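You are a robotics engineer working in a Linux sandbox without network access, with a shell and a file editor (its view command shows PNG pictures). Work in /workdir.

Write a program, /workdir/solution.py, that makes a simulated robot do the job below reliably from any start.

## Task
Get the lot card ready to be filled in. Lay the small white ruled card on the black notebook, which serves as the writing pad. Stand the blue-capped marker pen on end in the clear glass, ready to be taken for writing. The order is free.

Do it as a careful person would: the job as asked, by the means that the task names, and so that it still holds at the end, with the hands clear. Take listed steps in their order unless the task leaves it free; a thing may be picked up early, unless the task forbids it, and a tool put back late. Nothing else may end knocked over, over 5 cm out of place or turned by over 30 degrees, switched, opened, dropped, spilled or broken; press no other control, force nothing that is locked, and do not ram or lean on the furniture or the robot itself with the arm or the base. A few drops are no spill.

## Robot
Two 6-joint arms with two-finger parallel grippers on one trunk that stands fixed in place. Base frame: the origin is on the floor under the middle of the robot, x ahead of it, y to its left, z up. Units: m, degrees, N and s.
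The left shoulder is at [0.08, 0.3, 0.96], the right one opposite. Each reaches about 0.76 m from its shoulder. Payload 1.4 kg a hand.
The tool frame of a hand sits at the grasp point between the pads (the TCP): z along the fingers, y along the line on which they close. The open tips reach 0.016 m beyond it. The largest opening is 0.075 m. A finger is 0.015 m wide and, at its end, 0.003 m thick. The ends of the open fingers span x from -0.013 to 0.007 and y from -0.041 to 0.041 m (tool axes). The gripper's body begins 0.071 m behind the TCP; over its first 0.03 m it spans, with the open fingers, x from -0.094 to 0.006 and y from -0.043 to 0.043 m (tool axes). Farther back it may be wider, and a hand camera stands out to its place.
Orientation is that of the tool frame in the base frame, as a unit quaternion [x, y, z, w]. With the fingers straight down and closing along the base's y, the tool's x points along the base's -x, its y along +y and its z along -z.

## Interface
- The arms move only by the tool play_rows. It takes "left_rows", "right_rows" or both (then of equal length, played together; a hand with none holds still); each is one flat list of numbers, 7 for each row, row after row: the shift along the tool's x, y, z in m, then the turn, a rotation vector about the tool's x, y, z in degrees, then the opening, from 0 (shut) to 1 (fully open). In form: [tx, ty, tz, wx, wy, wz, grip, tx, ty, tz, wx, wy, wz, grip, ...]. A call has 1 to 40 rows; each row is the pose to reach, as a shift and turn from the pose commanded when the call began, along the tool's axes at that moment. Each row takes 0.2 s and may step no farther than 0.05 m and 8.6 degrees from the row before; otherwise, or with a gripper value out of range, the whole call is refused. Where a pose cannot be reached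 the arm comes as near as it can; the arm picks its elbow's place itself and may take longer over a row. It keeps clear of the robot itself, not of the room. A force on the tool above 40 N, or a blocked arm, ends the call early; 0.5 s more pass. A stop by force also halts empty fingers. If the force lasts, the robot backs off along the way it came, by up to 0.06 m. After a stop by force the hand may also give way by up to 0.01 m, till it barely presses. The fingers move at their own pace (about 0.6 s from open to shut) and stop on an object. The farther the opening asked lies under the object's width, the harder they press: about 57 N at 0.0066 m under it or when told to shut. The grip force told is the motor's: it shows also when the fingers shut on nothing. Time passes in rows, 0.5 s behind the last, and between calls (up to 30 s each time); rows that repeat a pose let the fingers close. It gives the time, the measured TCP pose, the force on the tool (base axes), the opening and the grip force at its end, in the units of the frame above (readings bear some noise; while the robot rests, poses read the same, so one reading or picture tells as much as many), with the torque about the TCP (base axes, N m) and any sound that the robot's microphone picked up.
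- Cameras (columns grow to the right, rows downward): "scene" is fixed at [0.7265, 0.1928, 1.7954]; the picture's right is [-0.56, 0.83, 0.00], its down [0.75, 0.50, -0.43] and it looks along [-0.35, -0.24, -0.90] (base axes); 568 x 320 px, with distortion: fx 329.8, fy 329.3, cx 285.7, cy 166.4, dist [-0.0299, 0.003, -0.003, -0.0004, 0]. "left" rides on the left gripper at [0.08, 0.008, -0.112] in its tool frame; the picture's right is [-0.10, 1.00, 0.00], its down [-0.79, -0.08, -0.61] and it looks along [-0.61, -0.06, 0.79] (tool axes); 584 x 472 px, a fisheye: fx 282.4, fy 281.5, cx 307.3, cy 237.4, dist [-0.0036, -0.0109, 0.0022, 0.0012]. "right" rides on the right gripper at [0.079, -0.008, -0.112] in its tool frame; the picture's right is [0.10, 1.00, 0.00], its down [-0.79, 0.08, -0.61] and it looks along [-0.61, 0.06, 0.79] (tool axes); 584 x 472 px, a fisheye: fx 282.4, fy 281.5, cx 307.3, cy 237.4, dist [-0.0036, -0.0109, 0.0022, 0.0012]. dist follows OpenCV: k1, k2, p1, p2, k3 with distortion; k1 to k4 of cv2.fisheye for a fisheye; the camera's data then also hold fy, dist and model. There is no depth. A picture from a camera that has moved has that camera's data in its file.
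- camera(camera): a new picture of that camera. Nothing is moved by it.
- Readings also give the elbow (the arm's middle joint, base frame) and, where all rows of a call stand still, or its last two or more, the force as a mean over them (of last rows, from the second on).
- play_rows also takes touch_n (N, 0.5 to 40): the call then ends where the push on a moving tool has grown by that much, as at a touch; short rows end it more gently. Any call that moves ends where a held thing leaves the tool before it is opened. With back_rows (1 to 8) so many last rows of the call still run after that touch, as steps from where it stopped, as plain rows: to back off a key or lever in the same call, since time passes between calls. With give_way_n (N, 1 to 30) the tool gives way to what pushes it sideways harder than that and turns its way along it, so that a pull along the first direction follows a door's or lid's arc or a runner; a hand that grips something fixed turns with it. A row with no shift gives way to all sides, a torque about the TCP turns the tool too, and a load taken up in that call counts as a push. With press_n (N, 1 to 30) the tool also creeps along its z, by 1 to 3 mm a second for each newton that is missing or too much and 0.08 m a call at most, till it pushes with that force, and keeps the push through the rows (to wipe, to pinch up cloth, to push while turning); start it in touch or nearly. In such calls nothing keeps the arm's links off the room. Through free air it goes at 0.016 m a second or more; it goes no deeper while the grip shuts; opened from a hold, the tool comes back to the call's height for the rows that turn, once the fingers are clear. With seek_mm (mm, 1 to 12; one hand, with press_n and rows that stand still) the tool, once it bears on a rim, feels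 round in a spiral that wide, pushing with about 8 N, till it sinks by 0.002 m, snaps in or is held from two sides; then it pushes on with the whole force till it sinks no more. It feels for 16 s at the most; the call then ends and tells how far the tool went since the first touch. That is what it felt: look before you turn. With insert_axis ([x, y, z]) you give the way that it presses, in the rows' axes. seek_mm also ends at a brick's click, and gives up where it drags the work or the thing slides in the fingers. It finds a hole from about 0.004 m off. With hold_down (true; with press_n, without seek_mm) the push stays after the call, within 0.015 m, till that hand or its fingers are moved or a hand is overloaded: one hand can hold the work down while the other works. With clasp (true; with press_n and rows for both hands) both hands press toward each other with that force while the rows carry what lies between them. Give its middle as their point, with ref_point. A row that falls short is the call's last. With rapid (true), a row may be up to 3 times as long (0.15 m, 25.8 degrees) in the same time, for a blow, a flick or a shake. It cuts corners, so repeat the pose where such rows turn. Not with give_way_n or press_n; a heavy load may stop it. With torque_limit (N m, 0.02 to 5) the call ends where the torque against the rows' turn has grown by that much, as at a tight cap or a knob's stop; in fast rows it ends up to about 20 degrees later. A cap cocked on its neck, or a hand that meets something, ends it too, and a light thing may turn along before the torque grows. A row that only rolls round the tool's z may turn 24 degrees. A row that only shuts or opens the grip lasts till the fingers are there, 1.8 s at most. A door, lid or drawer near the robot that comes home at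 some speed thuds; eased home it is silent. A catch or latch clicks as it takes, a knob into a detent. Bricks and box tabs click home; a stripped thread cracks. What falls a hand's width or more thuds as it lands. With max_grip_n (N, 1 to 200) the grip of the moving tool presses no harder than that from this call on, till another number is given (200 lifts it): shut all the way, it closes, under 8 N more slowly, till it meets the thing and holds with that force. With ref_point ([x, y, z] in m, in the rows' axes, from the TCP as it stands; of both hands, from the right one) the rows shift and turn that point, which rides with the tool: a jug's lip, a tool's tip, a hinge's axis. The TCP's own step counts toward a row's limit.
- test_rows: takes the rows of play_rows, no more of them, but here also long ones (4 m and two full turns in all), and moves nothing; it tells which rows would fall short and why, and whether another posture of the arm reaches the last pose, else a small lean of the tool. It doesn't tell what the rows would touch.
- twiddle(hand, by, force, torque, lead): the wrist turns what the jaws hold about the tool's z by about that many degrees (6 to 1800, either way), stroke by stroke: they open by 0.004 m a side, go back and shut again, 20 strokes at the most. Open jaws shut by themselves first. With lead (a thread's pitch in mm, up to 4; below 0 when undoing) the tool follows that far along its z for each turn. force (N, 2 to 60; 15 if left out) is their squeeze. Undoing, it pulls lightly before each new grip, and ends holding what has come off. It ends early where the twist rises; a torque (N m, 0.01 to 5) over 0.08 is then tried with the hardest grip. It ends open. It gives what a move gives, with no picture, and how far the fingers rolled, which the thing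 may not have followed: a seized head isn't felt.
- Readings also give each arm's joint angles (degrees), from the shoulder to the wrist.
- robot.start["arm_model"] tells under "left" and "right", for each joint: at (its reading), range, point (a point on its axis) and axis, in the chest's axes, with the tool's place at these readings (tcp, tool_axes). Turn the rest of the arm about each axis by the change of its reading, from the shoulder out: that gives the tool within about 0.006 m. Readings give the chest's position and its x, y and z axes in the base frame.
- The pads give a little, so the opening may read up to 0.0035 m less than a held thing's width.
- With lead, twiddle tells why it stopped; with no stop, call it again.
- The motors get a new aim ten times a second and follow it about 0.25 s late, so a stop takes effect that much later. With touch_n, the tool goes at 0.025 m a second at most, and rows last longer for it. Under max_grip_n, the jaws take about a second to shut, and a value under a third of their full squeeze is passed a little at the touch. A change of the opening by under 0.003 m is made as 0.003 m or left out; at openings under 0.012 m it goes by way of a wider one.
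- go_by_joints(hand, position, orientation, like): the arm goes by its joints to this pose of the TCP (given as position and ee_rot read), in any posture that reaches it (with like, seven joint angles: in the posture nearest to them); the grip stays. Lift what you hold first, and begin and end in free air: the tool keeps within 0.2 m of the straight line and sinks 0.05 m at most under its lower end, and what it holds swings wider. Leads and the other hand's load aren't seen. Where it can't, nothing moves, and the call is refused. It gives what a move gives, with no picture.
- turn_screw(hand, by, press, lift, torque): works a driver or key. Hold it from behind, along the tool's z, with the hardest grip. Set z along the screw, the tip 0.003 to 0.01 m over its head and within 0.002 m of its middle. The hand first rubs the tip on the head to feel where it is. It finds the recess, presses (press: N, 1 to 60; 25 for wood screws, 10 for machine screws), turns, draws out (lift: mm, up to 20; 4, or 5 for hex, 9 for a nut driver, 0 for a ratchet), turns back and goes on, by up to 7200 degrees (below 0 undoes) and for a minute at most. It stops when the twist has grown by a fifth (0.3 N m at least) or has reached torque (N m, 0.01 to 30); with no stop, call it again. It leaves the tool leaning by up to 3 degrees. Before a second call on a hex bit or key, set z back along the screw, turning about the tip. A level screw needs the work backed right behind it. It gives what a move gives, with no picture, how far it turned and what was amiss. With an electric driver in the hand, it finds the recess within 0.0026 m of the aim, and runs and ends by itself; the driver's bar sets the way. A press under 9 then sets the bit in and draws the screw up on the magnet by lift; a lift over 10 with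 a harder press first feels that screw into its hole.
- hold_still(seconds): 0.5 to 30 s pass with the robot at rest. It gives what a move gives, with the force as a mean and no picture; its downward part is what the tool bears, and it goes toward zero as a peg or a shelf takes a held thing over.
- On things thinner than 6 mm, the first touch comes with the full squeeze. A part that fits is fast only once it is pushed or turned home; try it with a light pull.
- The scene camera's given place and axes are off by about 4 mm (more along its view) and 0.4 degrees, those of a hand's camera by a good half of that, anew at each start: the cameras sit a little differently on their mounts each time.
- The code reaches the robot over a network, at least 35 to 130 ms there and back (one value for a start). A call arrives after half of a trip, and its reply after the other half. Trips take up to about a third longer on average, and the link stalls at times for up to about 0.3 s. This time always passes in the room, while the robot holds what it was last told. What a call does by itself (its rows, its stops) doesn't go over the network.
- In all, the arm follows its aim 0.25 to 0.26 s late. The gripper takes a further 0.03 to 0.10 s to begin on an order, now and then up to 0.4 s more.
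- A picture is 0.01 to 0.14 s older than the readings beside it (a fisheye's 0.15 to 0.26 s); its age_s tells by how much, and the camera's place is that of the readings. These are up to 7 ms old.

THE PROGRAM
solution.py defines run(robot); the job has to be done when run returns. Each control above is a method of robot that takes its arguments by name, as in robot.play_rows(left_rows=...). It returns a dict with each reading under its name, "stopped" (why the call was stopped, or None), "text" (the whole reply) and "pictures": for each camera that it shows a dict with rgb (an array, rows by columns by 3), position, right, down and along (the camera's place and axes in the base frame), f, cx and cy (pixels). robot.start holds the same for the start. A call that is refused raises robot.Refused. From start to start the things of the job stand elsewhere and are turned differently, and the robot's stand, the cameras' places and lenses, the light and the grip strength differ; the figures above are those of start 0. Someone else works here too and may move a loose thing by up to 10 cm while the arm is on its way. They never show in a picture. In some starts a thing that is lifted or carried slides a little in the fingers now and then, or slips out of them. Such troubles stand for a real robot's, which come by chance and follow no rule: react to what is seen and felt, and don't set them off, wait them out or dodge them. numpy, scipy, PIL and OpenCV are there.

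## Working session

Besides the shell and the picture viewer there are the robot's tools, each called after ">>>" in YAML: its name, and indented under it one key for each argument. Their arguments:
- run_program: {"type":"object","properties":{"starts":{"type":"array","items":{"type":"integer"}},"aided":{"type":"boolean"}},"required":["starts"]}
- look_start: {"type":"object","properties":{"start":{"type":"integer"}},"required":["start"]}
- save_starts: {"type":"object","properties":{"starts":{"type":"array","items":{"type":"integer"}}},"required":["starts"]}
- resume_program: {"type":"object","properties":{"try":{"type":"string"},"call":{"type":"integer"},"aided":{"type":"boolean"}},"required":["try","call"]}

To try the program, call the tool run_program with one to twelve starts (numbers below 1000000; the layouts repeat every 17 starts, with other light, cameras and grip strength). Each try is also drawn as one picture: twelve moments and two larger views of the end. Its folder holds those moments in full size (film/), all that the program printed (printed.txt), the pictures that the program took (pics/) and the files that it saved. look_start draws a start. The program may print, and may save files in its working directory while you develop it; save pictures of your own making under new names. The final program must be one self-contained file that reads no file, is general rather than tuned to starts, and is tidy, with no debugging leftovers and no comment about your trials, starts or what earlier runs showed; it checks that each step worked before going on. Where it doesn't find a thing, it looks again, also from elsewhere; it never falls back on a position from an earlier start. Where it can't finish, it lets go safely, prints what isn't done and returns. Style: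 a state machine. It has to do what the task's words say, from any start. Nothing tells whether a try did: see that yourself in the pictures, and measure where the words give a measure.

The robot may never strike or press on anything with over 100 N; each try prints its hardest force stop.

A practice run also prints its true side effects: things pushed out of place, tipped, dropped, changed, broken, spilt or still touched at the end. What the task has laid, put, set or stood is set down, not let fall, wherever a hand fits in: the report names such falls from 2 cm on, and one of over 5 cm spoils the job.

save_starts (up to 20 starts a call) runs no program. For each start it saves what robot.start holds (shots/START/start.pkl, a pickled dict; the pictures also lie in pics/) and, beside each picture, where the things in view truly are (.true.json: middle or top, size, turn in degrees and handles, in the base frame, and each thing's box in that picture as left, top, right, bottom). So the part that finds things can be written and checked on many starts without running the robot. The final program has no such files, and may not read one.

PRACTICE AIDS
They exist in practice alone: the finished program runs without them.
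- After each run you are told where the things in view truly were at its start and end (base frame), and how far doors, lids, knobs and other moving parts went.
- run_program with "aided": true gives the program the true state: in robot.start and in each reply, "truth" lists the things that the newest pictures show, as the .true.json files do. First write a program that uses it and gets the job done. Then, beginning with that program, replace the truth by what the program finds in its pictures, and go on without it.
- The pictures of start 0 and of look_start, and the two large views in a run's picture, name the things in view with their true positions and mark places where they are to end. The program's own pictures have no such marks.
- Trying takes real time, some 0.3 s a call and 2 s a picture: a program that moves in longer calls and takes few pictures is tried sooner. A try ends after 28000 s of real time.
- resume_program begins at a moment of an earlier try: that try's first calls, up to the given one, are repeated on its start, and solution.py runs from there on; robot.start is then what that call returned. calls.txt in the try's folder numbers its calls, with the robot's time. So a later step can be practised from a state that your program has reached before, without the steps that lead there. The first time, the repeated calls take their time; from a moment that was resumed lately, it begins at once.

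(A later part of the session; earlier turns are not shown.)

>>> run_program:
  starts: [0,1,2,4,5,6,7,10,11,12,13,16]
  aided: true

```text
start 0: the program ran to its end; ended at 49 s after 26 calls; force stops 0; side effects: none; picture: runs/009_start0/film.png
truly, at the start (base frame, m): lot card middle [0.613, 0.03, 0.783], turned -113.0 degrees; notebook middle [0.554, 0.275, 0.788], turned -164.0 degrees; marker pen middle [0.516, -0.134, 0.791], turned -109.0 degrees; tumbler middle [0.481, -0.27, 0.828], turned 128.0 degrees; paper offcut middle [0.752, 0.273, 0.785], turned -90.0 degrees; paper offcut middle [0.763, 0.218, 0.787], turned -89.0 degrees; paper offcut middle [0.773, 0.28, 0.787], turned -90.0 degrees; paper offcut middle [0.77, 0.316, 0.809], turned -99.0 degrees; paper offcut middle [0.766, 0.329, 0.784], turned -90.0 degrees; long paper trimming middle [0.786, 0.26, 0.792], its own corners [[0.718, 0.316, 0.79], [0.75, 0.27, 0.796], [0.86, 0.21, 0.785], [0.729, 0.325, 0.789]], 100% lying open; paper offcut middle [0.784, 0.274, 0.789], turned -89.0 degrees; kitchen scale tare button middle [0.494, 0.685, 0.801], slid to -0.0 (shut 0.0, open 0.002); paper offcut middle [0.801, 0.237, 0.787], turned -90.0 degrees
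truly, at the end (base frame, m): lot card middle [0.613, 0.03, 0.783], turned -113.0 degrees; notebook middle [0.554, 0.275, 0.788], turned -164.0 degrees; marker pen middle [0.516, -0.134, 0.791], turned -109.0 degrees; tumbler middle [0.481, -0.27, 0.828], turned 128.0 degrees; large carrier bag middle [0.575, -0.757, 0.782], its own corners [[0.455, -0.6, 0.782], [0.455, -0.92, 0.782], [0.695, -0.92, 0.782], [0.695, -0.6, 0.784]], 100% lying open
truly, parts that move: kitchen scale tare button slides from 0 (shut) to 2 (open) mm: -0 at the start, -0 to -0 on the way, -0 at the end
left [26. 42. 68. 35. 90.  0.] [0.5522 0.0567 0.9084]
left [ 28.  34. 102.   2. 108.  90.] [0.5471 0.0564 0.8571]
left [19. 58. 46. 44. 75.  7.] [0.596  0.0683 0.8799]
left [ 34.  38.  94.   3.  95. -54.] [0.5455 0.0371 0.8605]
right [31. 51. 53. 42. 90.  0.] [ 0.5542 -0.0047  0.9104]
right [ 32.  40.  92.   6. 108.  89.] [ 0.5495 -0.0018  0.8572]
right [22. 53. 62. 24. 70.  9.] [ 0.5884 -0.0216  0.8721]
right [ 38.  43.  84.   8.  95. -55.] [0.5477 0.0174 0.8601]

start 1: the program ran to its end; ended at 48 s after 26 calls; force stops 0; side effects: none; picture: runs/009_start1/film.png
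truly, at the start (base frame, m): lot card middle [0.483, 0.039, 0.783], turned -90.0 degrees; notebook middle [0.532, 0.235, 0.788], turned 63.0 degrees; marker pen middle [0.522, -0.194, 0.791], turned 140.0 degrees; tumbler middle [0.642, -0.141, 0.828], turned -91.0 degrees; paper offcut middle [0.763, 0.318, 0.787], turned -89.0 degrees; paper offcut middle [0.752, 0.373, 0.785], turned -90.0 degrees; paper offcut middle [0.773, 0.38, 0.787], turned -90.0 degrees; long paper trimming middle [0.786, 0.36, 0.792], its own corners [[0.718, 0.416, 0.79], [0.75, 0.37, 0.796], [0.86, 0.31, 0.785], [0.729, 0.425, 0.789]], 100% lying open; paper offcut middle [0.796, 0.295, 0.785], turned -86.0 degrees; paper offcut middle [0.77, 0.416, 0.809], turned -99.0 degrees; paper offcut middle [0.801, 0.337, 0.787], turned -90.0 degrees; paper offcut middle [0.784, 0.374, 0.789], turned -89.0 degrees; paper offcut middle [0.766, 0.429, 0.784], turned -90.0 degrees; large carrier bag middle [0.575, -0.657, 0.782], its own corners [[0.455, -0.5, 0.782], [0.455, -0.82, 0.782], [0.695, -0.82, 0.782], [0.695, -0.5, 0.784]], 100% lying open
truly, at the end (base frame, m): lot card middle [0.483, 0.039, 0.783], turned -90.0 degrees; notebook middle [0.532, 0.235, 0.788], turned 63.0 degrees; marker pen middle [0.522, -0.194, 0.791], turned 140.0 degrees; tumbler middle [0.642, -0.141, 0.828], turned -91.0 degrees; large carrier bag middle [0.575, -0.657, 0.782], its own corners [[0.455, -0.5, 0.782], [0.455, -0.82, 0.782], [0.695, -0.82, 0.782], [0.695, -0.5, 0.784]], 100% lying open
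left [ 32.  16. 108.  22.  90.   0.] [0.4258 0.0719 0.9065]
left [ 37.  15. 146. -32. 114.  89.] [0.4082 0.0735 0.8493]
left [25. 38. 77. 43. 79.  6.] [0.4807 0.0658 0.8853]
left [ 42.  16. 128.  -9.  97. -53.] [0.4167 0.0527 0.8627]
right [39. 25. 95. 25. 90. -0.] [ 0.4293 -0.002   0.906 ]
right [ 43.  22. 135. -28. 114.  88.] [ 0.4133 -0.0044  0.8477]
right [33. 50. 56. 51. 79.  6.] [0.4828 0.0123 0.8857]
right [ 48.  24. 116.  -5.  97. -53.] [0.4201 0.0172 0.8627]

start 2: the program ran to its end; ended at 47 s after 26 calls; force stops 0; side effects: none; picture: runs/009_start2/film.png
truly, at the start (base frame, m): lot card middle [0.56, 0.13, 0.783], turned 168.0 degrees; notebook middle [0.552, 0.385, 0.788], turned -153.0 degrees; marker pen middle [0.559, -0.2, 0.791], turned -39.0 degrees; tumbler middle [0.56, -0.365, 0.828], turned -72.0 degrees; paper offcut middle [0.763, 0.318, 0.787], turned -89.0 degrees; paper offcut middle [0.752, 0.373, 0.785], turned -90.0 degrees; paper offcut middle [0.773, 0.38, 0.787], turned -90.0 degrees; long paper trimming middle [0.786, 0.36, 0.792], its own corners [[0.718, 0.416, 0.79], [0.75, 0.37, 0.796], [0.86, 0.31, 0.785], [0.729, 0.425, 0.789]], 100% lying open; paper offcut middle [0.796, 0.295, 0.785], turned -86.0 degrees; paper offcut middle [0.77, 0.416, 0.809], turned -99.0 degrees; paper offcut middle [0.801, 0.337, 0.787], turned -90.0 degrees; paper offcut middle [0.784, 0.374, 0.789], turned -89.0 degrees; paper offcut middle [0.766, 0.429, 0.784], turned -90.0 degrees; large carrier bag middle [0.575, -0.657, 0.782], its own corners [[0.455, -0.5, 0.782], [0.455, -0.82, 0.782], [0.695, -0.82, 0.782], [0.695, -0.5, 0.784]], 100% lying open
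truly, at the end (base frame, m): lot card middle [0.56, 0.13, 0.783], turned 168.0 degrees; notebook middle [0.552, 0.385, 0.788], turned -153.0 degrees; marker pen middle [0.559, -0.2, 0.791], turned -39.0 degrees; tumbler middle [0.56, -0.365, 0.828], turned -72.0 degrees; large carrier bag middle [0.575, -0.657, 0.782], its own corners [[0.455, -0.5, 0.782], [0.455, -0.82, 0.782], [0.695, -0.82, 0.782], [0.695, -0.5, 0.784]], 100% lying open
truly, parts that move: kitchen scale tare button slides from 0 (shut) to 2 (open) mm: -0 at the start, -0 to -0 on the way, -0 at the end
left [19. 22. 99. 24. 90.  0.] [0.4962 0.1492 0.9056]
left [ 21.  19. 126.  -6. 109.  90.] [0.4911 0.1479 0.8599]
left [13. 46. 63. 48. 79.  6.] [0.5511 0.1554 0.8864]
left [ 28.  22. 120.  -6.  97. -53.] [0.4927 0.1283 0.8622]
right [41. 57. 41. 47. 90. -0.] [0.5119 0.0909 0.9024]
right [ 42.  43.  87.   9. 108.  89.] [0.5031 0.0876 0.8571]
right [32. 57. 54. 28. 70.  9.] [0.5448 0.0758 0.8727]
right [ 48.  47.  78.  10.  95. -55.] [0.4969 0.1068 0.8593]

start 4: the program ran to its end; ended at 49 s after 26 calls; force stops 0; side effects: none; picture: runs/009_start4/film.png
truly, at the start (base frame, m): lot card middle [0.573, 0.104, 0.783], turned 77.0 degrees; notebook middle [0.539, 0.405, 0.788], turned -171.0 degrees; marker pen middle [0.584, -0.124, 0.791], turned -97.0 degrees; tumbler middle [0.515, -0.385, 0.828], turned -62.0 degrees; paper offcut middle [0.763, 0.318, 0.787], turned -89.0 degrees; paper offcut middle [0.752, 0.373, 0.785], turned -90.0 degrees; paper offcut middle [0.773, 0.38, 0.787], turned -90.0 degrees; long paper trimming middle [0.786, 0.36, 0.792], its own corners [[0.718, 0.416, 0.79], [0.75, 0.37, 0.796], [0.86, 0.31, 0.785], [0.729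, 0.425, 0.789]], 100% lying open; paper offcut middle [0.796, 0.295, 0.785], turned -86.0 degrees; paper offcut middle [0.77, 0.416, 0.809], turned -99.0 degrees; paper offcut middle [0.801, 0.337, 0.787], turned -90.0 degrees; paper offcut middle [0.784, 0.374, 0.789], turned -89.0 degrees; paper offcut middle [0.766, 0.429, 0.784], turned -90.0 degrees; large carrier bag middle [0.575, -0.657, 0.782], its own corners [[0.455, -0.5, 0.782], [0.455, -0.82, 0.782], [0.695, -0.82, 0.782], [0.695, -0.5, 0.784]], 100% lying open
truly, at the end (base frame, m): lot card middle [0.573, 0.104, 0.783], turned 77.0 degrees; notebook middle [0.539, 0.405, 0.788], turned -171.0 degrees; marker pen middle [0.584, -0.124, 0.791], turned -97.0 degrees; tumbler middle [0.515, -0.385, 0.828], turned -62.0 degrees; kitchen scale tare button middle [0.494, 0.785, 0.801], slid to -0.0 (shut 0.0, open 0.002); large carrier bag middle [0.575, -0.657, 0.782], its own corners [[0.455, -0.5, 0.782], [0.455, -0.82, 0.782], [0.695, -0.82, 0.782], [0.695, -0.5, 0.784]], 100% lying open; kitchen scale middle [0.58, 0.84, 0.791], turned -90.0 degrees
truly, parts that move: kitchen scale tare button slides from 0 (shut) to 2 (open) mm: -0 at the start, -0 to -0 on the way, -0 at the end
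left [21. 27. 92. 26. 90.  0.] [0.5112 0.1255 0.9072]
left [ 23.  22. 121.  -5. 109.  90.] [0.505  0.1255 0.86  ]
left [15. 53. 51. 53. 79.  6.] [0.5655 0.1286 0.8846]
left [ 30.  26. 114.  -4.  96. -54.] [0.5059 0.1045 0.8621]
right [38. 54. 46. 45. 90.  0.] [0.5236 0.0646 0.9109]
right [ 40.  41.  89.   8. 108.  89.] [0.5144 0.0637 0.8571]
right [29. 55. 57. 26. 70.  9.] [0.5561 0.0499 0.873 ]
right [ 45.  45.  81.   9.  95. -55.] [0.5099 0.0827 0.8607]

start 5: the program ran to its end; ended at 48 s after 26 calls; force stops 0; side effects: none; picture: runs/009_start5/film.png
truly, at the start (base frame, m): lot card middle [0.611, -0.053, 0.783], turned 146.0 degrees; notebook middle [0.548, 0.281, 0.788], turned -23.0 degrees; marker pen middle [0.527, -0.145, 0.791], turned -175.0 degrees; tumbler middle [0.631, -0.337, 0.828], turned -127.0 degrees; paper offcut middle [0.752, 0.273, 0.785], turned -90.0 degrees; paper offcut middle [0.763, 0.218, 0.787], turned -89.0 degrees; paper offcut middle [0.773, 0.28, 0.787], turned -90.0 degrees; paper offcut middle [0.77, 0.316, 0.809], turned -99.0 degrees; paper offcut middle [0.766, 0.329, 0.784], turned -90.0 degrees; long paper trimming middle [0.786, 0.26, 0.792], its own corners [[0.718, 0.316, 0.79], [0.75, 0.27, 0.796], [0.86, 0.21, 0.785], [0.729, 0.325, 0.789]], 100% lying open; paper offcut middle [0.784, 0.274, 0.789], turned -89.0 degrees; kitchen scale tare button middle [0.494, 0.685, 0.801], slid to -0.0 (shut 0.0, open 0.002); paper offcut middle [0.801, 0.237, 0.787], turned -90.0 degrees; paper offcut middle [0.796, 0.195, 0.785], turned -86.0 degrees
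truly, at the end (base frame, m): lot card middle [0.611, -0.053, 0.783], turned 146.0 degrees; notebook middle [0.548, 0.281, 0.788], turned -23.0 degrees; marker pen middle [0.527, -0.145, 0.791], turned -175.0 degrees; tumbler middle [0.631, -0.337, 0.828], turned -127.0 degrees; kitchen scale tare button middle [0.494, 0.685, 0.801], slid to -0.0 (shut 0.0, open 0.002); kitchen scale middle [0.58, 0.74, 0.791], turned -90.0 degrees; large carrier bag middle [0.575, -0.757, 0.782], its own corners [[0.455, -0.6, 0.782], [0.455, -0.92, 0.782], [0.695, -0.92, 0.782], [0.695, -0.6, 0.784]], 100% lying open
truly, parts that move: kitchen scale tare button slides from 0 (shut) to 2 (open) mm: -0 at the start, -0 to -0 on the way, -0 at the end
left [33. 54. 45. 45. 90.  0.] [ 0.5543 -0.0188  0.9103]
left [ 34.  42.  89.   8. 108.  89.] [ 0.5476 -0.0195  0.8558]
left [24. 56. 57. 27. 70.  9.] [ 0.5873 -0.0018  0.873 ]
left [ 40.  46.  80.   9.  95. -55.] [ 0.5445 -0.039   0.8605]
right [24. 39. 73. 33. 90.  0.] [ 0.5497 -0.0788  0.9072]
right [ 26.  32. 105.   1. 108.  90.] [ 0.5437 -0.0773  0.8579]
right [17. 54. 54. 41. 75.  7.] [ 0.5933 -0.0909  0.8798]
right [ 32.  35.  98.   2.  96. -54.] [ 0.5443 -0.0574  0.8623]

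start 6: the program ran to its end; ended at 48 s after 26 calls; force stops 0; side effects: none; picture: runs/009_start6/film.png
truly, at the start (base frame, m): lot card middle [0.535, 0.047, 0.783], turned -179.0 degrees; notebook middle [0.566, 0.231, 0.788], turned 28.0 degrees; marker pen middle [0.501, -0.11, 0.791], turned 159.0 degrees; tumbler middle [0.602, -0.264, 0.828], turned 170.0 degrees; paper offcut middle [0.763, 0.318, 0.787], turned -89.0 degrees; paper offcut middle [0.752, 0.373, 0.785], turned -90.0 degrees; paper offcut middle [0.773, 0.38, 0.787], turned -90.0 degrees; long paper trimming middle [0.786, 0.36, 0.792], its own corners [[0.718, 0.416, 0.79], [0.75, 0.37, 0.796], [0.86, 0.31, 0.785], [0.729, 0.425, 0.789]], 100% lying open; paper offcut middle [0.796, 0.295, 0.785], turned -86.0 degrees; paper offcut middle [0.77, 0.416, 0.809], turned -99.0 degrees; paper offcut middle [0.801, 0.337, 0.787], turned -90.0 degrees; paper offcut middle [0.784, 0.374, 0.789], turned -89.0 degrees; paper offcut middle [0.766, 0.429, 0.784], turned -90.0 degrees; large carrier bag middle [0.575, -0.657, 0.782], its own corners [[0.455, -0.5, 0.782], [0.455, -0.82, 0.782], [0.695, -0.82, 0.782], [0.695, -0.5, 0.784]], 100% lying open
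truly, at the end (base frame, m): lot card middle [0.535, 0.047, 0.783], turned -179.0 degrees; notebook middle [0.566, 0.231, 0.788], turned 28.0 degrees; marker pen middle [0.501, -0.11, 0.791], turned 159.0 degrees; tumbler middle [0.602, -0.264, 0.828], turned 170.0 degrees; kitchen scale tare button middle [0.494, 0.785, 0.801], slid to -0.0 (shut 0.0, open 0.002); large carrier bag middle [0.575, -0.657, 0.782], its own corners [[0.455, -0.5, 0.782], [0.455, -0.82, 0.782], [0.695, -0.82, 0.782], [0.695, -0.5, 0.784]], 100% lying open; kitchen scale middle [0.58, 0.84, 0.791], turned -90.0 degrees
truly, parts that move: kitchen scale tare button slides from 0 (shut) to 2 (open) mm: -0 at the start, -0 to -0 on the way, -0 at the end
left [28. 24. 96. 25. 90.  0.] [0.4755 0.0788 0.9076]
left [ 30.  20. 123.  -6. 109.  90.] [0.4706 0.076  0.8596]
left [22. 49. 58. 50. 79.  6.] [0.5311 0.0738 0.8859]
left [ 37.  24. 117.  -5.  97. -53.] [0.4681 0.0562 0.862 ]
right [36. 35. 79. 31. 90.  0.] [0.4796 0.0101 0.9076]
right [ 38.  29. 110.  -1. 109.  90.] [0.4737 0.0095 0.859 ]
right [28. 49. 62. 37. 75.  7.] [0.5234 0.0067 0.879 ]
right [ 44.  33. 103.  -0.  96. -54.] [0.4696 0.0282 0.8613]

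start 7: the program ran to its end; ended at 48 s after 26 calls; force stops 0; side effects: none; picture: runs/009_start7/film.png
truly, at the start (base frame, m): lot card middle [0.53, 0.071, 0.783], turned 95.0 degrees; notebook middle [0.531, 0.262, 0.788], turned -60.0 degrees; marker pen middle [0.563, -0.082, 0.791], turned -32.0 degrees; tumbler middle [0.567, -0.326, 0.828], turned -134.0 degrees; paper offcut middle [0.763, 0.318, 0.787], turned -89.0 degrees; paper offcut middle [0.752, 0.373, 0.785], turned -90.0 degrees; paper offcut middle [0.773, 0.38, 0.787], turned -90.0 degrees; long paper trimming middle [0.786, 0.36, 0.792], its own corners [[0.718, 0.416, 0.79], [0.75, 0.37, 0.796], [0.86, 0.31, 0.785], [0.729, 0.425, 0.789]], 100% lying open; paper offcut middle [0.796, 0.295, 0.785], turned -86.0 degrees; paper offcut middle [0.77, 0.416, 0.809], turned -99.0 degrees; paper offcut middle [0.801, 0.337, 0.787], turned -90.0 degrees; paper offcut middle [0.784, 0.374, 0.789], turned -89.0 degrees; paper offcut middle [0.766, 0.429, 0.784], turned -90.0 degrees; large carrier bag middle [0.575, -0.657, 0.782], its own corners [[0.455, -0.5, 0.782], [0.455, -0.82, 0.782], [0.695, -0.82, 0.782], [0.695, -0.5, 0.784]], 100% lying open
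truly, at the end (base frame, m): lot card middle [0.53, 0.071, 0.783], turned 95.0 degrees; notebook middle [0.531, 0.262, 0.788], turned -60.0 degrees; marker pen middle [0.563, -0.082, 0.791], turned -32.0 degrees; tumbler middle [0.6, -0.237, 0.828], turned -129.0 degrees; large carrier bag middle [0.575, -0.657, 0.782], its own corners [[0.455, -0.5, 0.782], [0.455, -0.82, 0.782], [0.695, -0.82, 0.782], [0.695, -0.5, 0.784]], 100% lying open; kitchen scale middle [0.58, 0.84, 0.791], turned -90.0 degrees
truly, parts that move: kitchen scale tare button slides from 0 (shut) to 2 (open) mm: -0 at the start, -0 to -0 on the way, -0 at the end
left [ 26.  21. 100.  24.  90.   0.] [0.4679 0.097  0.9077]
left [ 28.  18. 127.  -7. 109.  90.] [0.4628 0.0978 0.8576]
left [20. 45. 66. 47. 79.  6.] [0.5244 0.0956 0.8854]
left [ 36.  21. 121.  -7.  97. -53.] [0.4616 0.0768 0.8618]
right [38. 38. 75. 32. 90.  0.] [0.4774 0.0316 0.9075]
right [ 40.  31. 107.   0. 109.  90.] [0.4719 0.03   0.8577]
right [31. 52. 56. 40. 75.  7.] [0.5217 0.0303 0.8805]
right [ 46.  34. 100.   1.  96. -54.] [0.4661 0.0495 0.8605]

start 10: the program ran to its end; ended at 48 s after 26 calls; force stops 0; side effects: none; picture: runs/009_start10/film.png
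truly, at the start (base frame, m): lot card middle [0.622, 0.073, 0.783], turned 179.0 degrees; notebook middle [0.52, 0.27, 0.788], turned -1.0 degrees; marker pen middle [0.486, -0.104, 0.791], turned 148.0 degrees; tumbler middle [0.623, -0.33, 0.828], turned -153.0 degrees; paper offcut middle [0.763, 0.318, 0.787], turned -89.0 degrees; paper offcut middle [0.752, 0.373, 0.785], turned -90.0 degrees; paper offcut middle [0.773, 0.38, 0.787], turned -90.0 degrees; long paper trimming middle [0.786, 0.36, 0.792], its own corners [[0.718, 0.416, 0.79], [0.75, 0.37, 0.796], [0.86, 0.31, 0.785], [0.729, 0.425, 0.789]], 100% lying open; paper offcut middle [0.796, 0.295, 0.785], turned -86.0 degrees; paper offcut middle [0.77, 0.416, 0.809], turned -99.0 degrees; paper offcut middle [0.801, 0.337, 0.787], turned -90.0 degrees; paper offcut middle [0.784, 0.374, 0.789], turned -89.0 degrees; large carrier bag middle [0.575, -0.657, 0.782], its own corners [[0.455, -0.5, 0.782], [0.455, -0.82, 0.782], [0.695, -0.82, 0.782], [0.695, -0.5, 0.784]], 100% lying open; paper offcut middle [0.766, 0.429, 0.784], turned -90.0 degrees
truly, at the end (base frame, m): lot card middle [0.622, 0.073, 0.783], turned 179.0 degrees; notebook middle [0.52, 0.27, 0.788], turned -1.0 degrees; marker pen middle [0.486, -0.104, 0.791], turned 148.0 degrees; tumbler middle [0.623, -0.33, 0.828], turned -153.0 degrees; large carrier bag middle [0.575, -0.657, 0.782], its own corners [[0.455, -0.5, 0.782], [0.455, -0.82, 0.782], [0.695, -0.82, 0.782], [0.695, -0.5, 0.784]], 100% lying open; kitchen scale middle [0.58, 0.84, 0.791], turned -90.0 degrees
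left [22. 40. 72. 34. 90.  0.] [0.5605 0.0961 0.909 ]
left [ 24.  32. 104.   1. 108.  90.] [0.5544 0.0958 0.8586]
left [14. 55. 52. 42. 75.  7.] [0.6029 0.1094 0.8808]
left [ 30.  36.  97.   2.  96. -54.] [0.5546 0.0752 0.8599]
right [34. 44. 72. 19. 90.  0.] [0.5475 0.0252 0.8946]
right [ 35.  46.  81.  11. 108.  89.] [0.5608 0.0379 0.8619]
right [25. 63. 43. 33. 70.  9.] [0.6016 0.0219 0.8726]
right [ 40.  50.  72.  13.  95. -55.] [0.5565 0.0574 0.8586]

start 11: the program ran to its end; ended at 47 s after 26 calls; force stops 0; side effects: none; picture: runs/009_start11/film.png
truly, at the start (base frame, m): lot card middle [0.595, 0.131, 0.783], turned -137.0 degrees; notebook middle [0.534, 0.393, 0.788], turned 104.0 degrees; marker pen middle [0.579, 0.001, 0.791], turned -15.0 degrees; tumbler middle [0.504, -0.316, 0.828], turned 48.0 degrees; paper offcut middle [0.763, 0.318, 0.787], turned -89.0 degrees; paper offcut middle [0.752, 0.373, 0.785], turned -90.0 degrees; paper offcut middle [0.773, 0.38, 0.787], turned -90.0 degrees; long paper trimming middle [0.786, 0.36, 0.792], its own corners [[0.718, 0.416, 0.79], [0.75, 0.37, 0.796], [0.86, 0.31, 0.785], [0.729, 0.425, 0.789]], 100% lying open; paper offcut middle [0.796, 0.295, 0.785], turned -86.0 degrees; paper offcut middle [0.77, 0.416, 0.809], turned -99.0 degrees; paper offcut middle [0.801, 0.337, 0.787], turned -90.0 degrees; large carrier bag middle [0.575, -0.657, 0.782], its own corners [[0.455, -0.5, 0.782], [0.455, -0.82, 0.782], [0.695, -0.82, 0.782], [0.695, -0.5, 0.784]], 100% lying open; paper offcut middle [0.784, 0.374, 0.789], turned -89.0 degrees; paper offcut middle [0.766, 0.429, 0.784], turned -90.0 degrees
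truly, at the end (base frame, m): lot card middle [0.595, 0.131, 0.783], turned -137.0 degrees; notebook middle [0.534, 0.393, 0.788], turned 104.0 degrees; marker pen middle [0.579, 0.001, 0.791], turned -15.0 degrees; tumbler middle [0.504, -0.316, 0.828], turned 48.0 degrees; large carrier bag middle [0.575, -0.657, 0.782], its own corners [[0.455, -0.5, 0.782], [0.455, -0.82, 0.782], [0.695, -0.82, 0.782], [0.695, -0.5, 0.784]], 100% lying open
truly, parts that move: kitchen scale tare button slides from 0 (shut) to 2 (open) mm: -0 at the start, -0 to -0 on the way, -0 at the end
left [18. 29. 89. 27. 90.  0.] [0.5303 0.1468 0.9075]
left [ 19.  24. 117.  -4. 109.  90.] [0.526  0.1476 0.8596]
left [12. 57. 43. 57. 79.  6.] [0.5859 0.1542 0.8854]
left [ 26.  28. 111.  -3.  96. -54.] [0.5272 0.1272 0.8627]
right [39. 47. 67. 21. 90.  0.] [0.5261 0.0799 0.8963]
right [ 40.  49.  76.  13. 108.  89.] [0.5367 0.0914 0.8614]
right [33. 61. 48. 28. 79. 18.] [0.568  0.0821 0.8721]
right [ 46.  53.  66.  16.  95. -55.] [0.5297 0.1098 0.8577]

start 12: the program ran to its end; ended at 49 s after 26 calls; force stops 0; side effects: none; picture: runs/009_start12/film.png
truly, at the start (base frame, m): lot card middle [0.624, -0.043, 0.783], turned -52.0 degrees; notebook middle [0.634, 0.215, 0.788], turned 104.0 degrees; marker pen middle [0.639, -0.217, 0.791], turned -167.0 degrees; tumbler middle [0.687, -0.338, 0.828], turned -14.0 degrees; paper offcut middle [0.802, 0.323, 0.785], turned -90.0 degrees; paper offcut middle [0.813, 0.268, 0.787], turned -89.0 degrees; paper offcut middle [0.823, 0.33, 0.787], turned -90.0 degrees; paper offcut middle [0.82, 0.366, 0.809], turned -99.0 degrees; paper offcut middle [0.816, 0.379, 0.784], turned -90.0 degrees;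 long paper trimming middle [0.836, 0.31, 0.792], its own corners [[0.768, 0.366, 0.79], [0.8, 0.32, 0.796], [0.91, 0.26, 0.785], [0.779, 0.375, 0.789]], 100% lying open
truly, at the end (base frame, m): lot card middle [0.633, 0.026, 0.783], turned -51.0 degrees; notebook middle [0.634, 0.215, 0.788], turned 104.0 degrees; marker pen middle [0.639, -0.217, 0.791], turned -167.0 degrees; tumbler middle [0.687, -0.338, 0.828], turned -14.0 degrees; large carrier bag middle [0.625, -0.707, 0.782], its own corners [[0.505, -0.55, 0.782], [0.505, -0.87, 0.782], [0.745, -0.87, 0.782], [0.745, -0.55, 0.784]], 100% lying open
truly, parts that move: kitchen scale tare button slides from 0 (shut) to 2 (open) mm: -0 at the start, -0 to -0 on the way, -0 at the end
left [31. 57. 41. 47. 90.  0.] [ 0.5672 -0.0118  0.9117]
left [ 33.  43.  87.   9. 108.  89.] [ 0.5607 -0.0097  0.8575]
left [22. 58. 53. 28. 70.  9.] [0.6005 0.0097 0.873 ]
left [ 38.  47.  78.  10.  95. -55.] [ 0.5566 -0.0294  0.8579]
right [24. 43. 66. 36. 90.  0.] [ 0.5642 -0.0704  0.9092]
right [ 26.  35. 100.   3. 108.  89.] [ 0.557  -0.0682  0.8578]
right [21. 57. 54. 28. 70.  9.] [ 0.6088 -0.0254  0.8728]
right [ 37.  47.  79.  10.  95. -55.] [0.5659 0.0151 0.8592]

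start 13: the program ran to its end; ended at 48 s after 26 calls; force stops 0; side effects: none; picture: runs/009_start13/film.png
truly, at the start (base frame, m): lot card middle [0.534, 0.05, 0.783], turned -37.0 degrees; notebook middle [0.522, 0.384, 0.788], turned -87.0 degrees; marker pen middle [0.509, -0.053, 0.791], turned -18.0 degrees; tumbler middle [0.586, -0.307, 0.828], turned -11.0 degrees; paper offcut middle [0.763, 0.318, 0.787], turned -89.0 degrees; paper offcut middle [0.752, 0.373, 0.785], turned -90.0 degrees; paper offcut middle [0.773, 0.38, 0.787], turned -90.0 degrees; long paper trimming middle [0.786, 0.36, 0.792], its own corners [[0.718, 0.416, 0.79], [0.75, 0.37, 0.796], [0.86, 0.31, 0.785], [0.729, 0.425, 0.789]], 100% lying open; paper offcut middle [0.77, 0.416, 0.809], turned -99.0 degrees; paper offcut middle [0.796, 0.295, 0.785], turned -86.0 degrees; paper offcut middle [0.801, 0.337, 0.787], turned -90.0 degrees; paper offcut middle [0.784, 0.374, 0.789], turned -89.0 degrees; paper offcut middle [0.766, 0.429, 0.784], turned -90.0 degrees; large carrier bag middle [0.575, -0.657, 0.782], its own corners [[0.455, -0.5, 0.782], [0.455, -0.82, 0.782], [0.695, -0.82, 0.782], [0.695, -0.5, 0.784]], 100% lying open
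truly, at the end (base frame, m): lot card middle [0.534, 0.05, 0.783], turned -37.0 degrees; notebook middle [0.522, 0.384, 0.788], turned -87.0 degrees; marker pen middle [0.509, -0.053, 0.791], turned -18.0 degrees; tumbler middle [0.586, -0.307, 0.828], turned -11.0 degrees; large carrier bag middle [0.575, -0.657, 0.782], its own corners [[0.455, -0.5, 0.782], [0.455, -0.82, 0.782], [0.695, -0.82, 0.782], [0.695, -0.5, 0.784]], 100% lying open
truly, parts that move: kitchen scale tare button slides from 0 (shut) to 2 (open) mm: -0 at the start, -0 to -0 on the way, -0 at the end
left [28. 24. 97. 25. 90.  0.] [0.4734 0.0785 0.9075]
left [ 30.  20. 124.  -6. 109.  90.] [0.4695 0.0782 0.8603]
left [22. 48. 59. 50. 79.  6.] [0.5293 0.0759 0.8855]
left [ 37.  23. 118.  -6.  97. -53.] [0.4675 0.0576 0.8624]
right [36. 36. 78. 31. 90.  0.] [0.4814 0.0129 0.9091]
right [ 43.  31. 106.   6. 118. 102.] [0.468  0.0225 0.8584]
right [29. 49. 62. 37. 75.  7.] [0.5241 0.0103 0.8795]
right [ 45.  33. 103.  -0.  96. -54.] [0.4697 0.0307 0.8606]

start 16: the program ran to its end; ended at 47 s after 26 calls; force stops 0; side effects: none; picture: runs/009_start16/film.png
truly, at the start (base frame, m): lot card middle [0.488, 0.077, 0.783], turned 82.0 degrees; notebook middle [0.57, 0.288, 0.788], turned -176.0 degrees; marker pen middle [0.519, -0.077, 0.791], turned -62.0 degrees; tumbler middle [0.597, -0.375, 0.828], turned 10.0 degrees; paper offcut middle [0.752, 0.323, 0.785], turned -90.0 degrees; paper offcut middle [0.763, 0.268, 0.787], turned -89.0 degrees; paper offcut middle [0.773, 0.33, 0.787], turned -90.0 degrees; paper offcut middle [0.77, 0.366, 0.809], turned -99.0 degrees; long paper trimming middle [0.786, 0.31, 0.792], its own corners [[0.718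, 0.366, 0.79], [0.75, 0.32, 0.796], [0.86, 0.26, 0.785], [0.729, 0.375, 0.789]], 100% lying open; paper offcut middle [0.766, 0.379, 0.784], turned -90.0 degrees; paper offcut middle [0.784, 0.324, 0.789], turned -89.0 degrees; paper offcut middle [0.801, 0.287, 0.787], turned -90.0 degrees; paper offcut middle [0.796, 0.245, 0.785], turned -86.0 degrees
truly, at the end (base frame, m): lot card middle [0.488, 0.077, 0.783], turned 82.0 degrees; notebook middle [0.57, 0.288, 0.788], turned -176.0 degrees; marker pen middle [0.519, -0.077, 0.791], turned -62.0 degrees; tumbler middle [0.597, -0.375, 0.828], turned 10.0 degrees; large carrier bag middle [0.575, -0.707, 0.782], its own corners [[0.455, -0.55, 0.782], [0.455, -0.87, 0.782], [0.695, -0.87, 0.782], [0.695, -0.55, 0.784]], 100% lying open; kitchen scale middle [0.58, 0.79, 0.791], turned -90.0 degrees
truly, parts that move: kitchen scale tare button slides from 0 (shut) to 2 (open) mm: -0 at the start, -0 to -0 on the way, -0 at the end
left [ 28.  13. 111.  21.  90.   0.] [0.4267 0.1059 0.9011]
left [ 33.  13. 149. -33. 115.  89.] [0.4107 0.1058 0.8489]
left [21. 35. 82. 41. 79.  5.] [0.4832 0.1025 0.8854]
left [ 38.  14. 131.  -9.  98. -52.] [0.4217 0.085  0.8637]
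right [41. 31. 85. 28. 90. -0.] [0.4359 0.0333 0.9075]
right [ 46.  26. 127. -25. 114.  88.] [0.4198 0.0297 0.8476]
right [36. 56. 44. 55. 84. 16.] [0.4845 0.0514 0.885 ]
right [ 50.  29. 108.  -2.  96. -54.] [0.4256 0.0531 0.8618]
```

```bash
cd /workdir && ls -R src dev | head -50 && cat src/00_head.py src/10_geometry.py src/20_world.py
```

```text
dev:
ba.py
base.py
e1.py
e2.py
e3.py
feas.py
fitpose.py
kin.py
lib.py
reach.py
trace.py

src:
00_head.py
10_geometry.py
20_world.py
30_hand.py
"""Stand the marker in the glass and lay the lot card on the notebook.

The job is a state machine (class Job). Lengths are in metres, angles in radians,
places in the base frame.
"""
from dataclasses import dataclass, replace

import cv2
import numpy as np
from scipy.ndimage import gaussian_filter1d, map_coordinates
from scipy.optimize import least_squares
from scipy.spatial.transform import Rotation

# Sizes of the things.
CARD = np.array([0.127, 0.076])
CARD_THICKNESS = 0.0015
BOOK = np.array([0.210, 0.152])
BOOK_THICKNESS = 0.013
MARKER_LENGTH = 0.135
MARKER_RADIUS = 0.009
CAP_LENGTH = 0.046
GLASS_RADIUS = 0.039
GLASS_HEIGHT = 0.092
GLASS_FLOOR = 0.010
BENCH_HEIGHT_GUESS = 0.78               # only for the first look; the height is then measured

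# The gripper, in its tool frame.
MAX_OPENING = 0.075
TIP = 0.016
CAMERA_PLACE = np.array([0.08, 0.0, -0.112])
CLEAR_VIEW = np.array([-0.24, 0.0, 0.97])   # line of sight that the fingers do not hide


class StepFailed(Exception):
    """A step did not work; the job looks at the bench again and goes on from what it sees."""


# ---------------------------------------------------------------- geometry

UP = np.array([0.0, 0.0, 1.0])
DOWN = np.diag([-1.0, 1.0, -1.0])       # tool frame with the fingers straight down


def rot(axis, angle):
    """Rotation matrices about the base axis 0, 1 or 2; the angle may be an array."""
    angle = np.asarray(angle, float)
    i, j = (axis + 1) % 3, (axis + 2) % 3
    m = np.zeros(angle.shape + (3, 3))
    m[..., axis, axis] = 1
    m[..., i, i] = m[..., j, j] = np.cos(angle)
    m[..., j, i] = np.sin(angle)
    m[..., i, j] = -np.sin(angle)
    return m


def turn(m, v):
    return np.einsum("...ij,...j->...i", m, v)


def unit(v):
    return v / np.linalg.norm(v, axis=-1, keepdims=True)


def along(angle):
    """Level unit vectors with the given heading."""
    return np.stack([np.cos(angle), np.sin(angle), np.zeros_like(angle)], -1)


def heading_of(v):
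    return np.arctan2(v[..., 1], v[..., 0])


def wrap(angle, period=2 * np.pi):
    return (angle + period / 2) % period - period / 2


def aim(heading, tilt, roll=0.0):
    """Tool frame that leans from straight down towards a heading, rolled about its fingers."""
    return rot(2, heading) @ rot(1, -np.asarray(tilt)) @ DOWN @ rot(2, roll)


def grid(*axes):
    """All combinations of the given values, as one flat array for each axis."""
    return [a.ravel() for a in np.meshgrid(*axes, indexing="ij")]


def degrees(start, stop, step):
    return np.radians(np.arange(start, stop + step / 2, step))


class Kinematics:
    """Closed-form kinematics of one arm: a turn, three pitches, a yaw and a roll."""

    JOINTS = [0, 1, 3, 4, 5, 6]

    def __init__(self, start, side):
        model = start["arm_model"][side]
        at, self.range = (np.radians(model[k])[self.JOINTS] for k in ("at", "range"))
        point, axis = (np.array(model[k])[self.JOINTS] for k in ("point", "axis"))
        self.base = point[0] + start["chest position"]
        self.sign = np.sign([axis[0, 2], axis[4, 0], axis[5, 2]])
        back = rot(2, -self.sign[0] * at[0])
        local = (point - point[0]) @ back.T
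        self.shoulder = local[1]
        self.upper = rot(1, -at[1]) @ (local[2] - local[1])
        self.fore = rot(1, -at[1] - at[2]) @ (local[3] - local[2])
        link = rot(1, at[1:4].sum()) @ UP
        self.link = (local[4] - local[3]) @ link
        wrist = point[0] + back.T @ (local[3] + self.link * link)
        self.reach = np.array(model["tool_axes"]) @ (model["tcp"] - wrist)

    def chain(self, q):
        """Places of elbow, pitch joint, wrist and TCP, and the tool frame."""
        swing = rot(2, self.sign[0] * q[..., 0])
        pitch = np.cumsum(q[..., 1:4], -1)
        elbow = self.base + turn(swing, self.shoulder + rot(1, pitch[..., 0]) @ self.upper)
        knuckle = elbow + turn(swing, rot(1, pitch[..., 1]) @ self.fore)
        wrist = knuckle + turn(swing, rot(1, pitch[..., 2]) @ UP) * self.link
        frame = (swing @ rot(1, pitch[..., 2] - np.pi) @ rot(0, self.sign[1] * (q[..., 4] - np.pi / 2))
                 @ rot(2, self.sign[2] * q[..., 5]) @ DOWN)
        return elbow, knuckle, wrist, wrist + frame @ self.reach, frame

    def pose(self, q):
        return self.chain(q)[3:]

    def joints(self, p, frame):
        """Joint angles with the elbow up; NaN where the arm is too short."""
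        wrist = p - frame @ self.reach - self.base
        back = rot(2, -heading_of(wrist))
        local = back @ frame
        pitch = np.arctan2(local[..., 0, 2], local[..., 2, 2]) % (2 * np.pi)
        yaw = np.arcsin(np.clip(local[..., 1, 2], -1, 1))
        rest = rot(0, -yaw) @ rot(1, np.pi - pitch) @ local @ DOWN
        span = turn(back, wrist) - self.shoulder - self.link * (rot(1, pitch) @ UP)
        a, b = np.linalg.norm(self.upper), np.linalg.norm(self.fore)
        cosine = (span[..., 0] ** 2 + span[..., 2] ** 2 - a * a - b * b) / (2 * a * b)
        bend = np.arccos(np.where(np.abs(cosine) < 1, cosine, np.nan))
        lean_upper, lean_fore = (np.arctan2(v[0], v[2]) for v in (self.upper, self.fore))
        q2 = (np.arctan2(span[..., 0], span[..., 2]) - lean_upper
              - np.arctan2(b * np.sin(bend), a + b * np.cos(bend)))
        q3 = bend + lean_upper - lean_fore
        return np.stack(np.broadcast_arrays(
            self.sign[0] * heading_of(wrist), q2, q3, pitch - q2 - q3, np.pi / 2 + self.sign[1] * yaw,
            self.sign[2] * np.arctan2(rest[..., 1, 0], rest[..., 0, 0])), -1)

    def margin(self, q):
        """Degrees left to the nearest joint limit; far below zero out of reach."""
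        left = np.minimum(q - self.range[:, 0], self.range[:, 1] - q).min(-1)
        return np.nan_to_num(np.degrees(left), nan=-180.0)


# ---------------------------------------------------------------- the bench

@dataclass
class Thing:
    """Middle and heading of a thing; a marker's heading points to its cap."""
    middle: np.ndarray
    heading: float = 0.0

    def corners(self, size):
        signs = np.array([[1, 1], [-1, 1], [-1, -1], [1, -1]])
        return self.middle + np.c_[signs * size / 2, np.zeros(4)] @ rot(2, self.heading).T

    def outside(self, points, size):
        """Level distance of points from the thing's rectangle, below zero inside it."""
        gap = np.abs(((points - self.middle) @ rot(2, self.heading))[..., :2]) - size / 2
        return np.linalg.norm(np.maximum(gap, 0), axis=-1) + np.minimum(gap.max(-1), 0)


def level_distance(a, b):
    return np.linalg.norm((a - b)[..., :2], axis=-1)


def box_distance(level, height):
    """Distance from a solid, given how far a point lies beside it and above it."""
    return np.hypot(np.maximum(level, 0), np.maximum(height, 0)) + np.minimum(np.maximum(level, height), 0)


@dataclass
class Bench:
    """What is known of the bench and of the things on it."""
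    top: float = BENCH_HEIGHT_GUESS
    edge: tuple = (0.0, 0.0)            # the front edge: x = edge[0] + edge[1] * y
    card: Thing = None
    book: Thing = None
    marker: Thing = None                # while it lies on the bench
    glass: Thing = None                 # the middle of its rim
    marker_stands: bool = False

    CLUTTER_DEPTH = 0.29
    CLUTTER_HEIGHT = 0.06

    def depth(self, points):
        """How far points lie behind the front edge."""
        return points[..., 0] - self.edge[0] - self.edge[1] * points[..., 1]

    def distance(self, points):
        """Distance of points from the bench, the things on it and the robot's own trunk."""
        height, depth = points[..., 2] - self.top, self.depth(points)
        gaps = [box_distance(-depth, height),
                box_distance(points[..., 0] - 0.13, points[..., 2] - 0.93)]
        if self.book is not None:
            gaps.append(box_distance(self.book.outside(points, BOOK), height - BOOK_THICKNESS))
        if self.marker is not None:
            size = np.array([MARKER_LENGTH, 2 * MARKER_RADIUS])
            gaps.append(box_distance(self.marker.outside(points, size), height - 2 * MARKER_RADIUS))
        if self.glass is not None:
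            aside = level_distance(points, self.glass.middle) - GLASS_RADIUS
            gaps.append(box_distance(aside, height - GLASS_HEIGHT))
            if self.marker_stands:
                gaps.append(box_distance(aside - 0.02, height - GLASS_FLOOR - MARKER_LENGTH))
        return np.min(gaps, 0)
```

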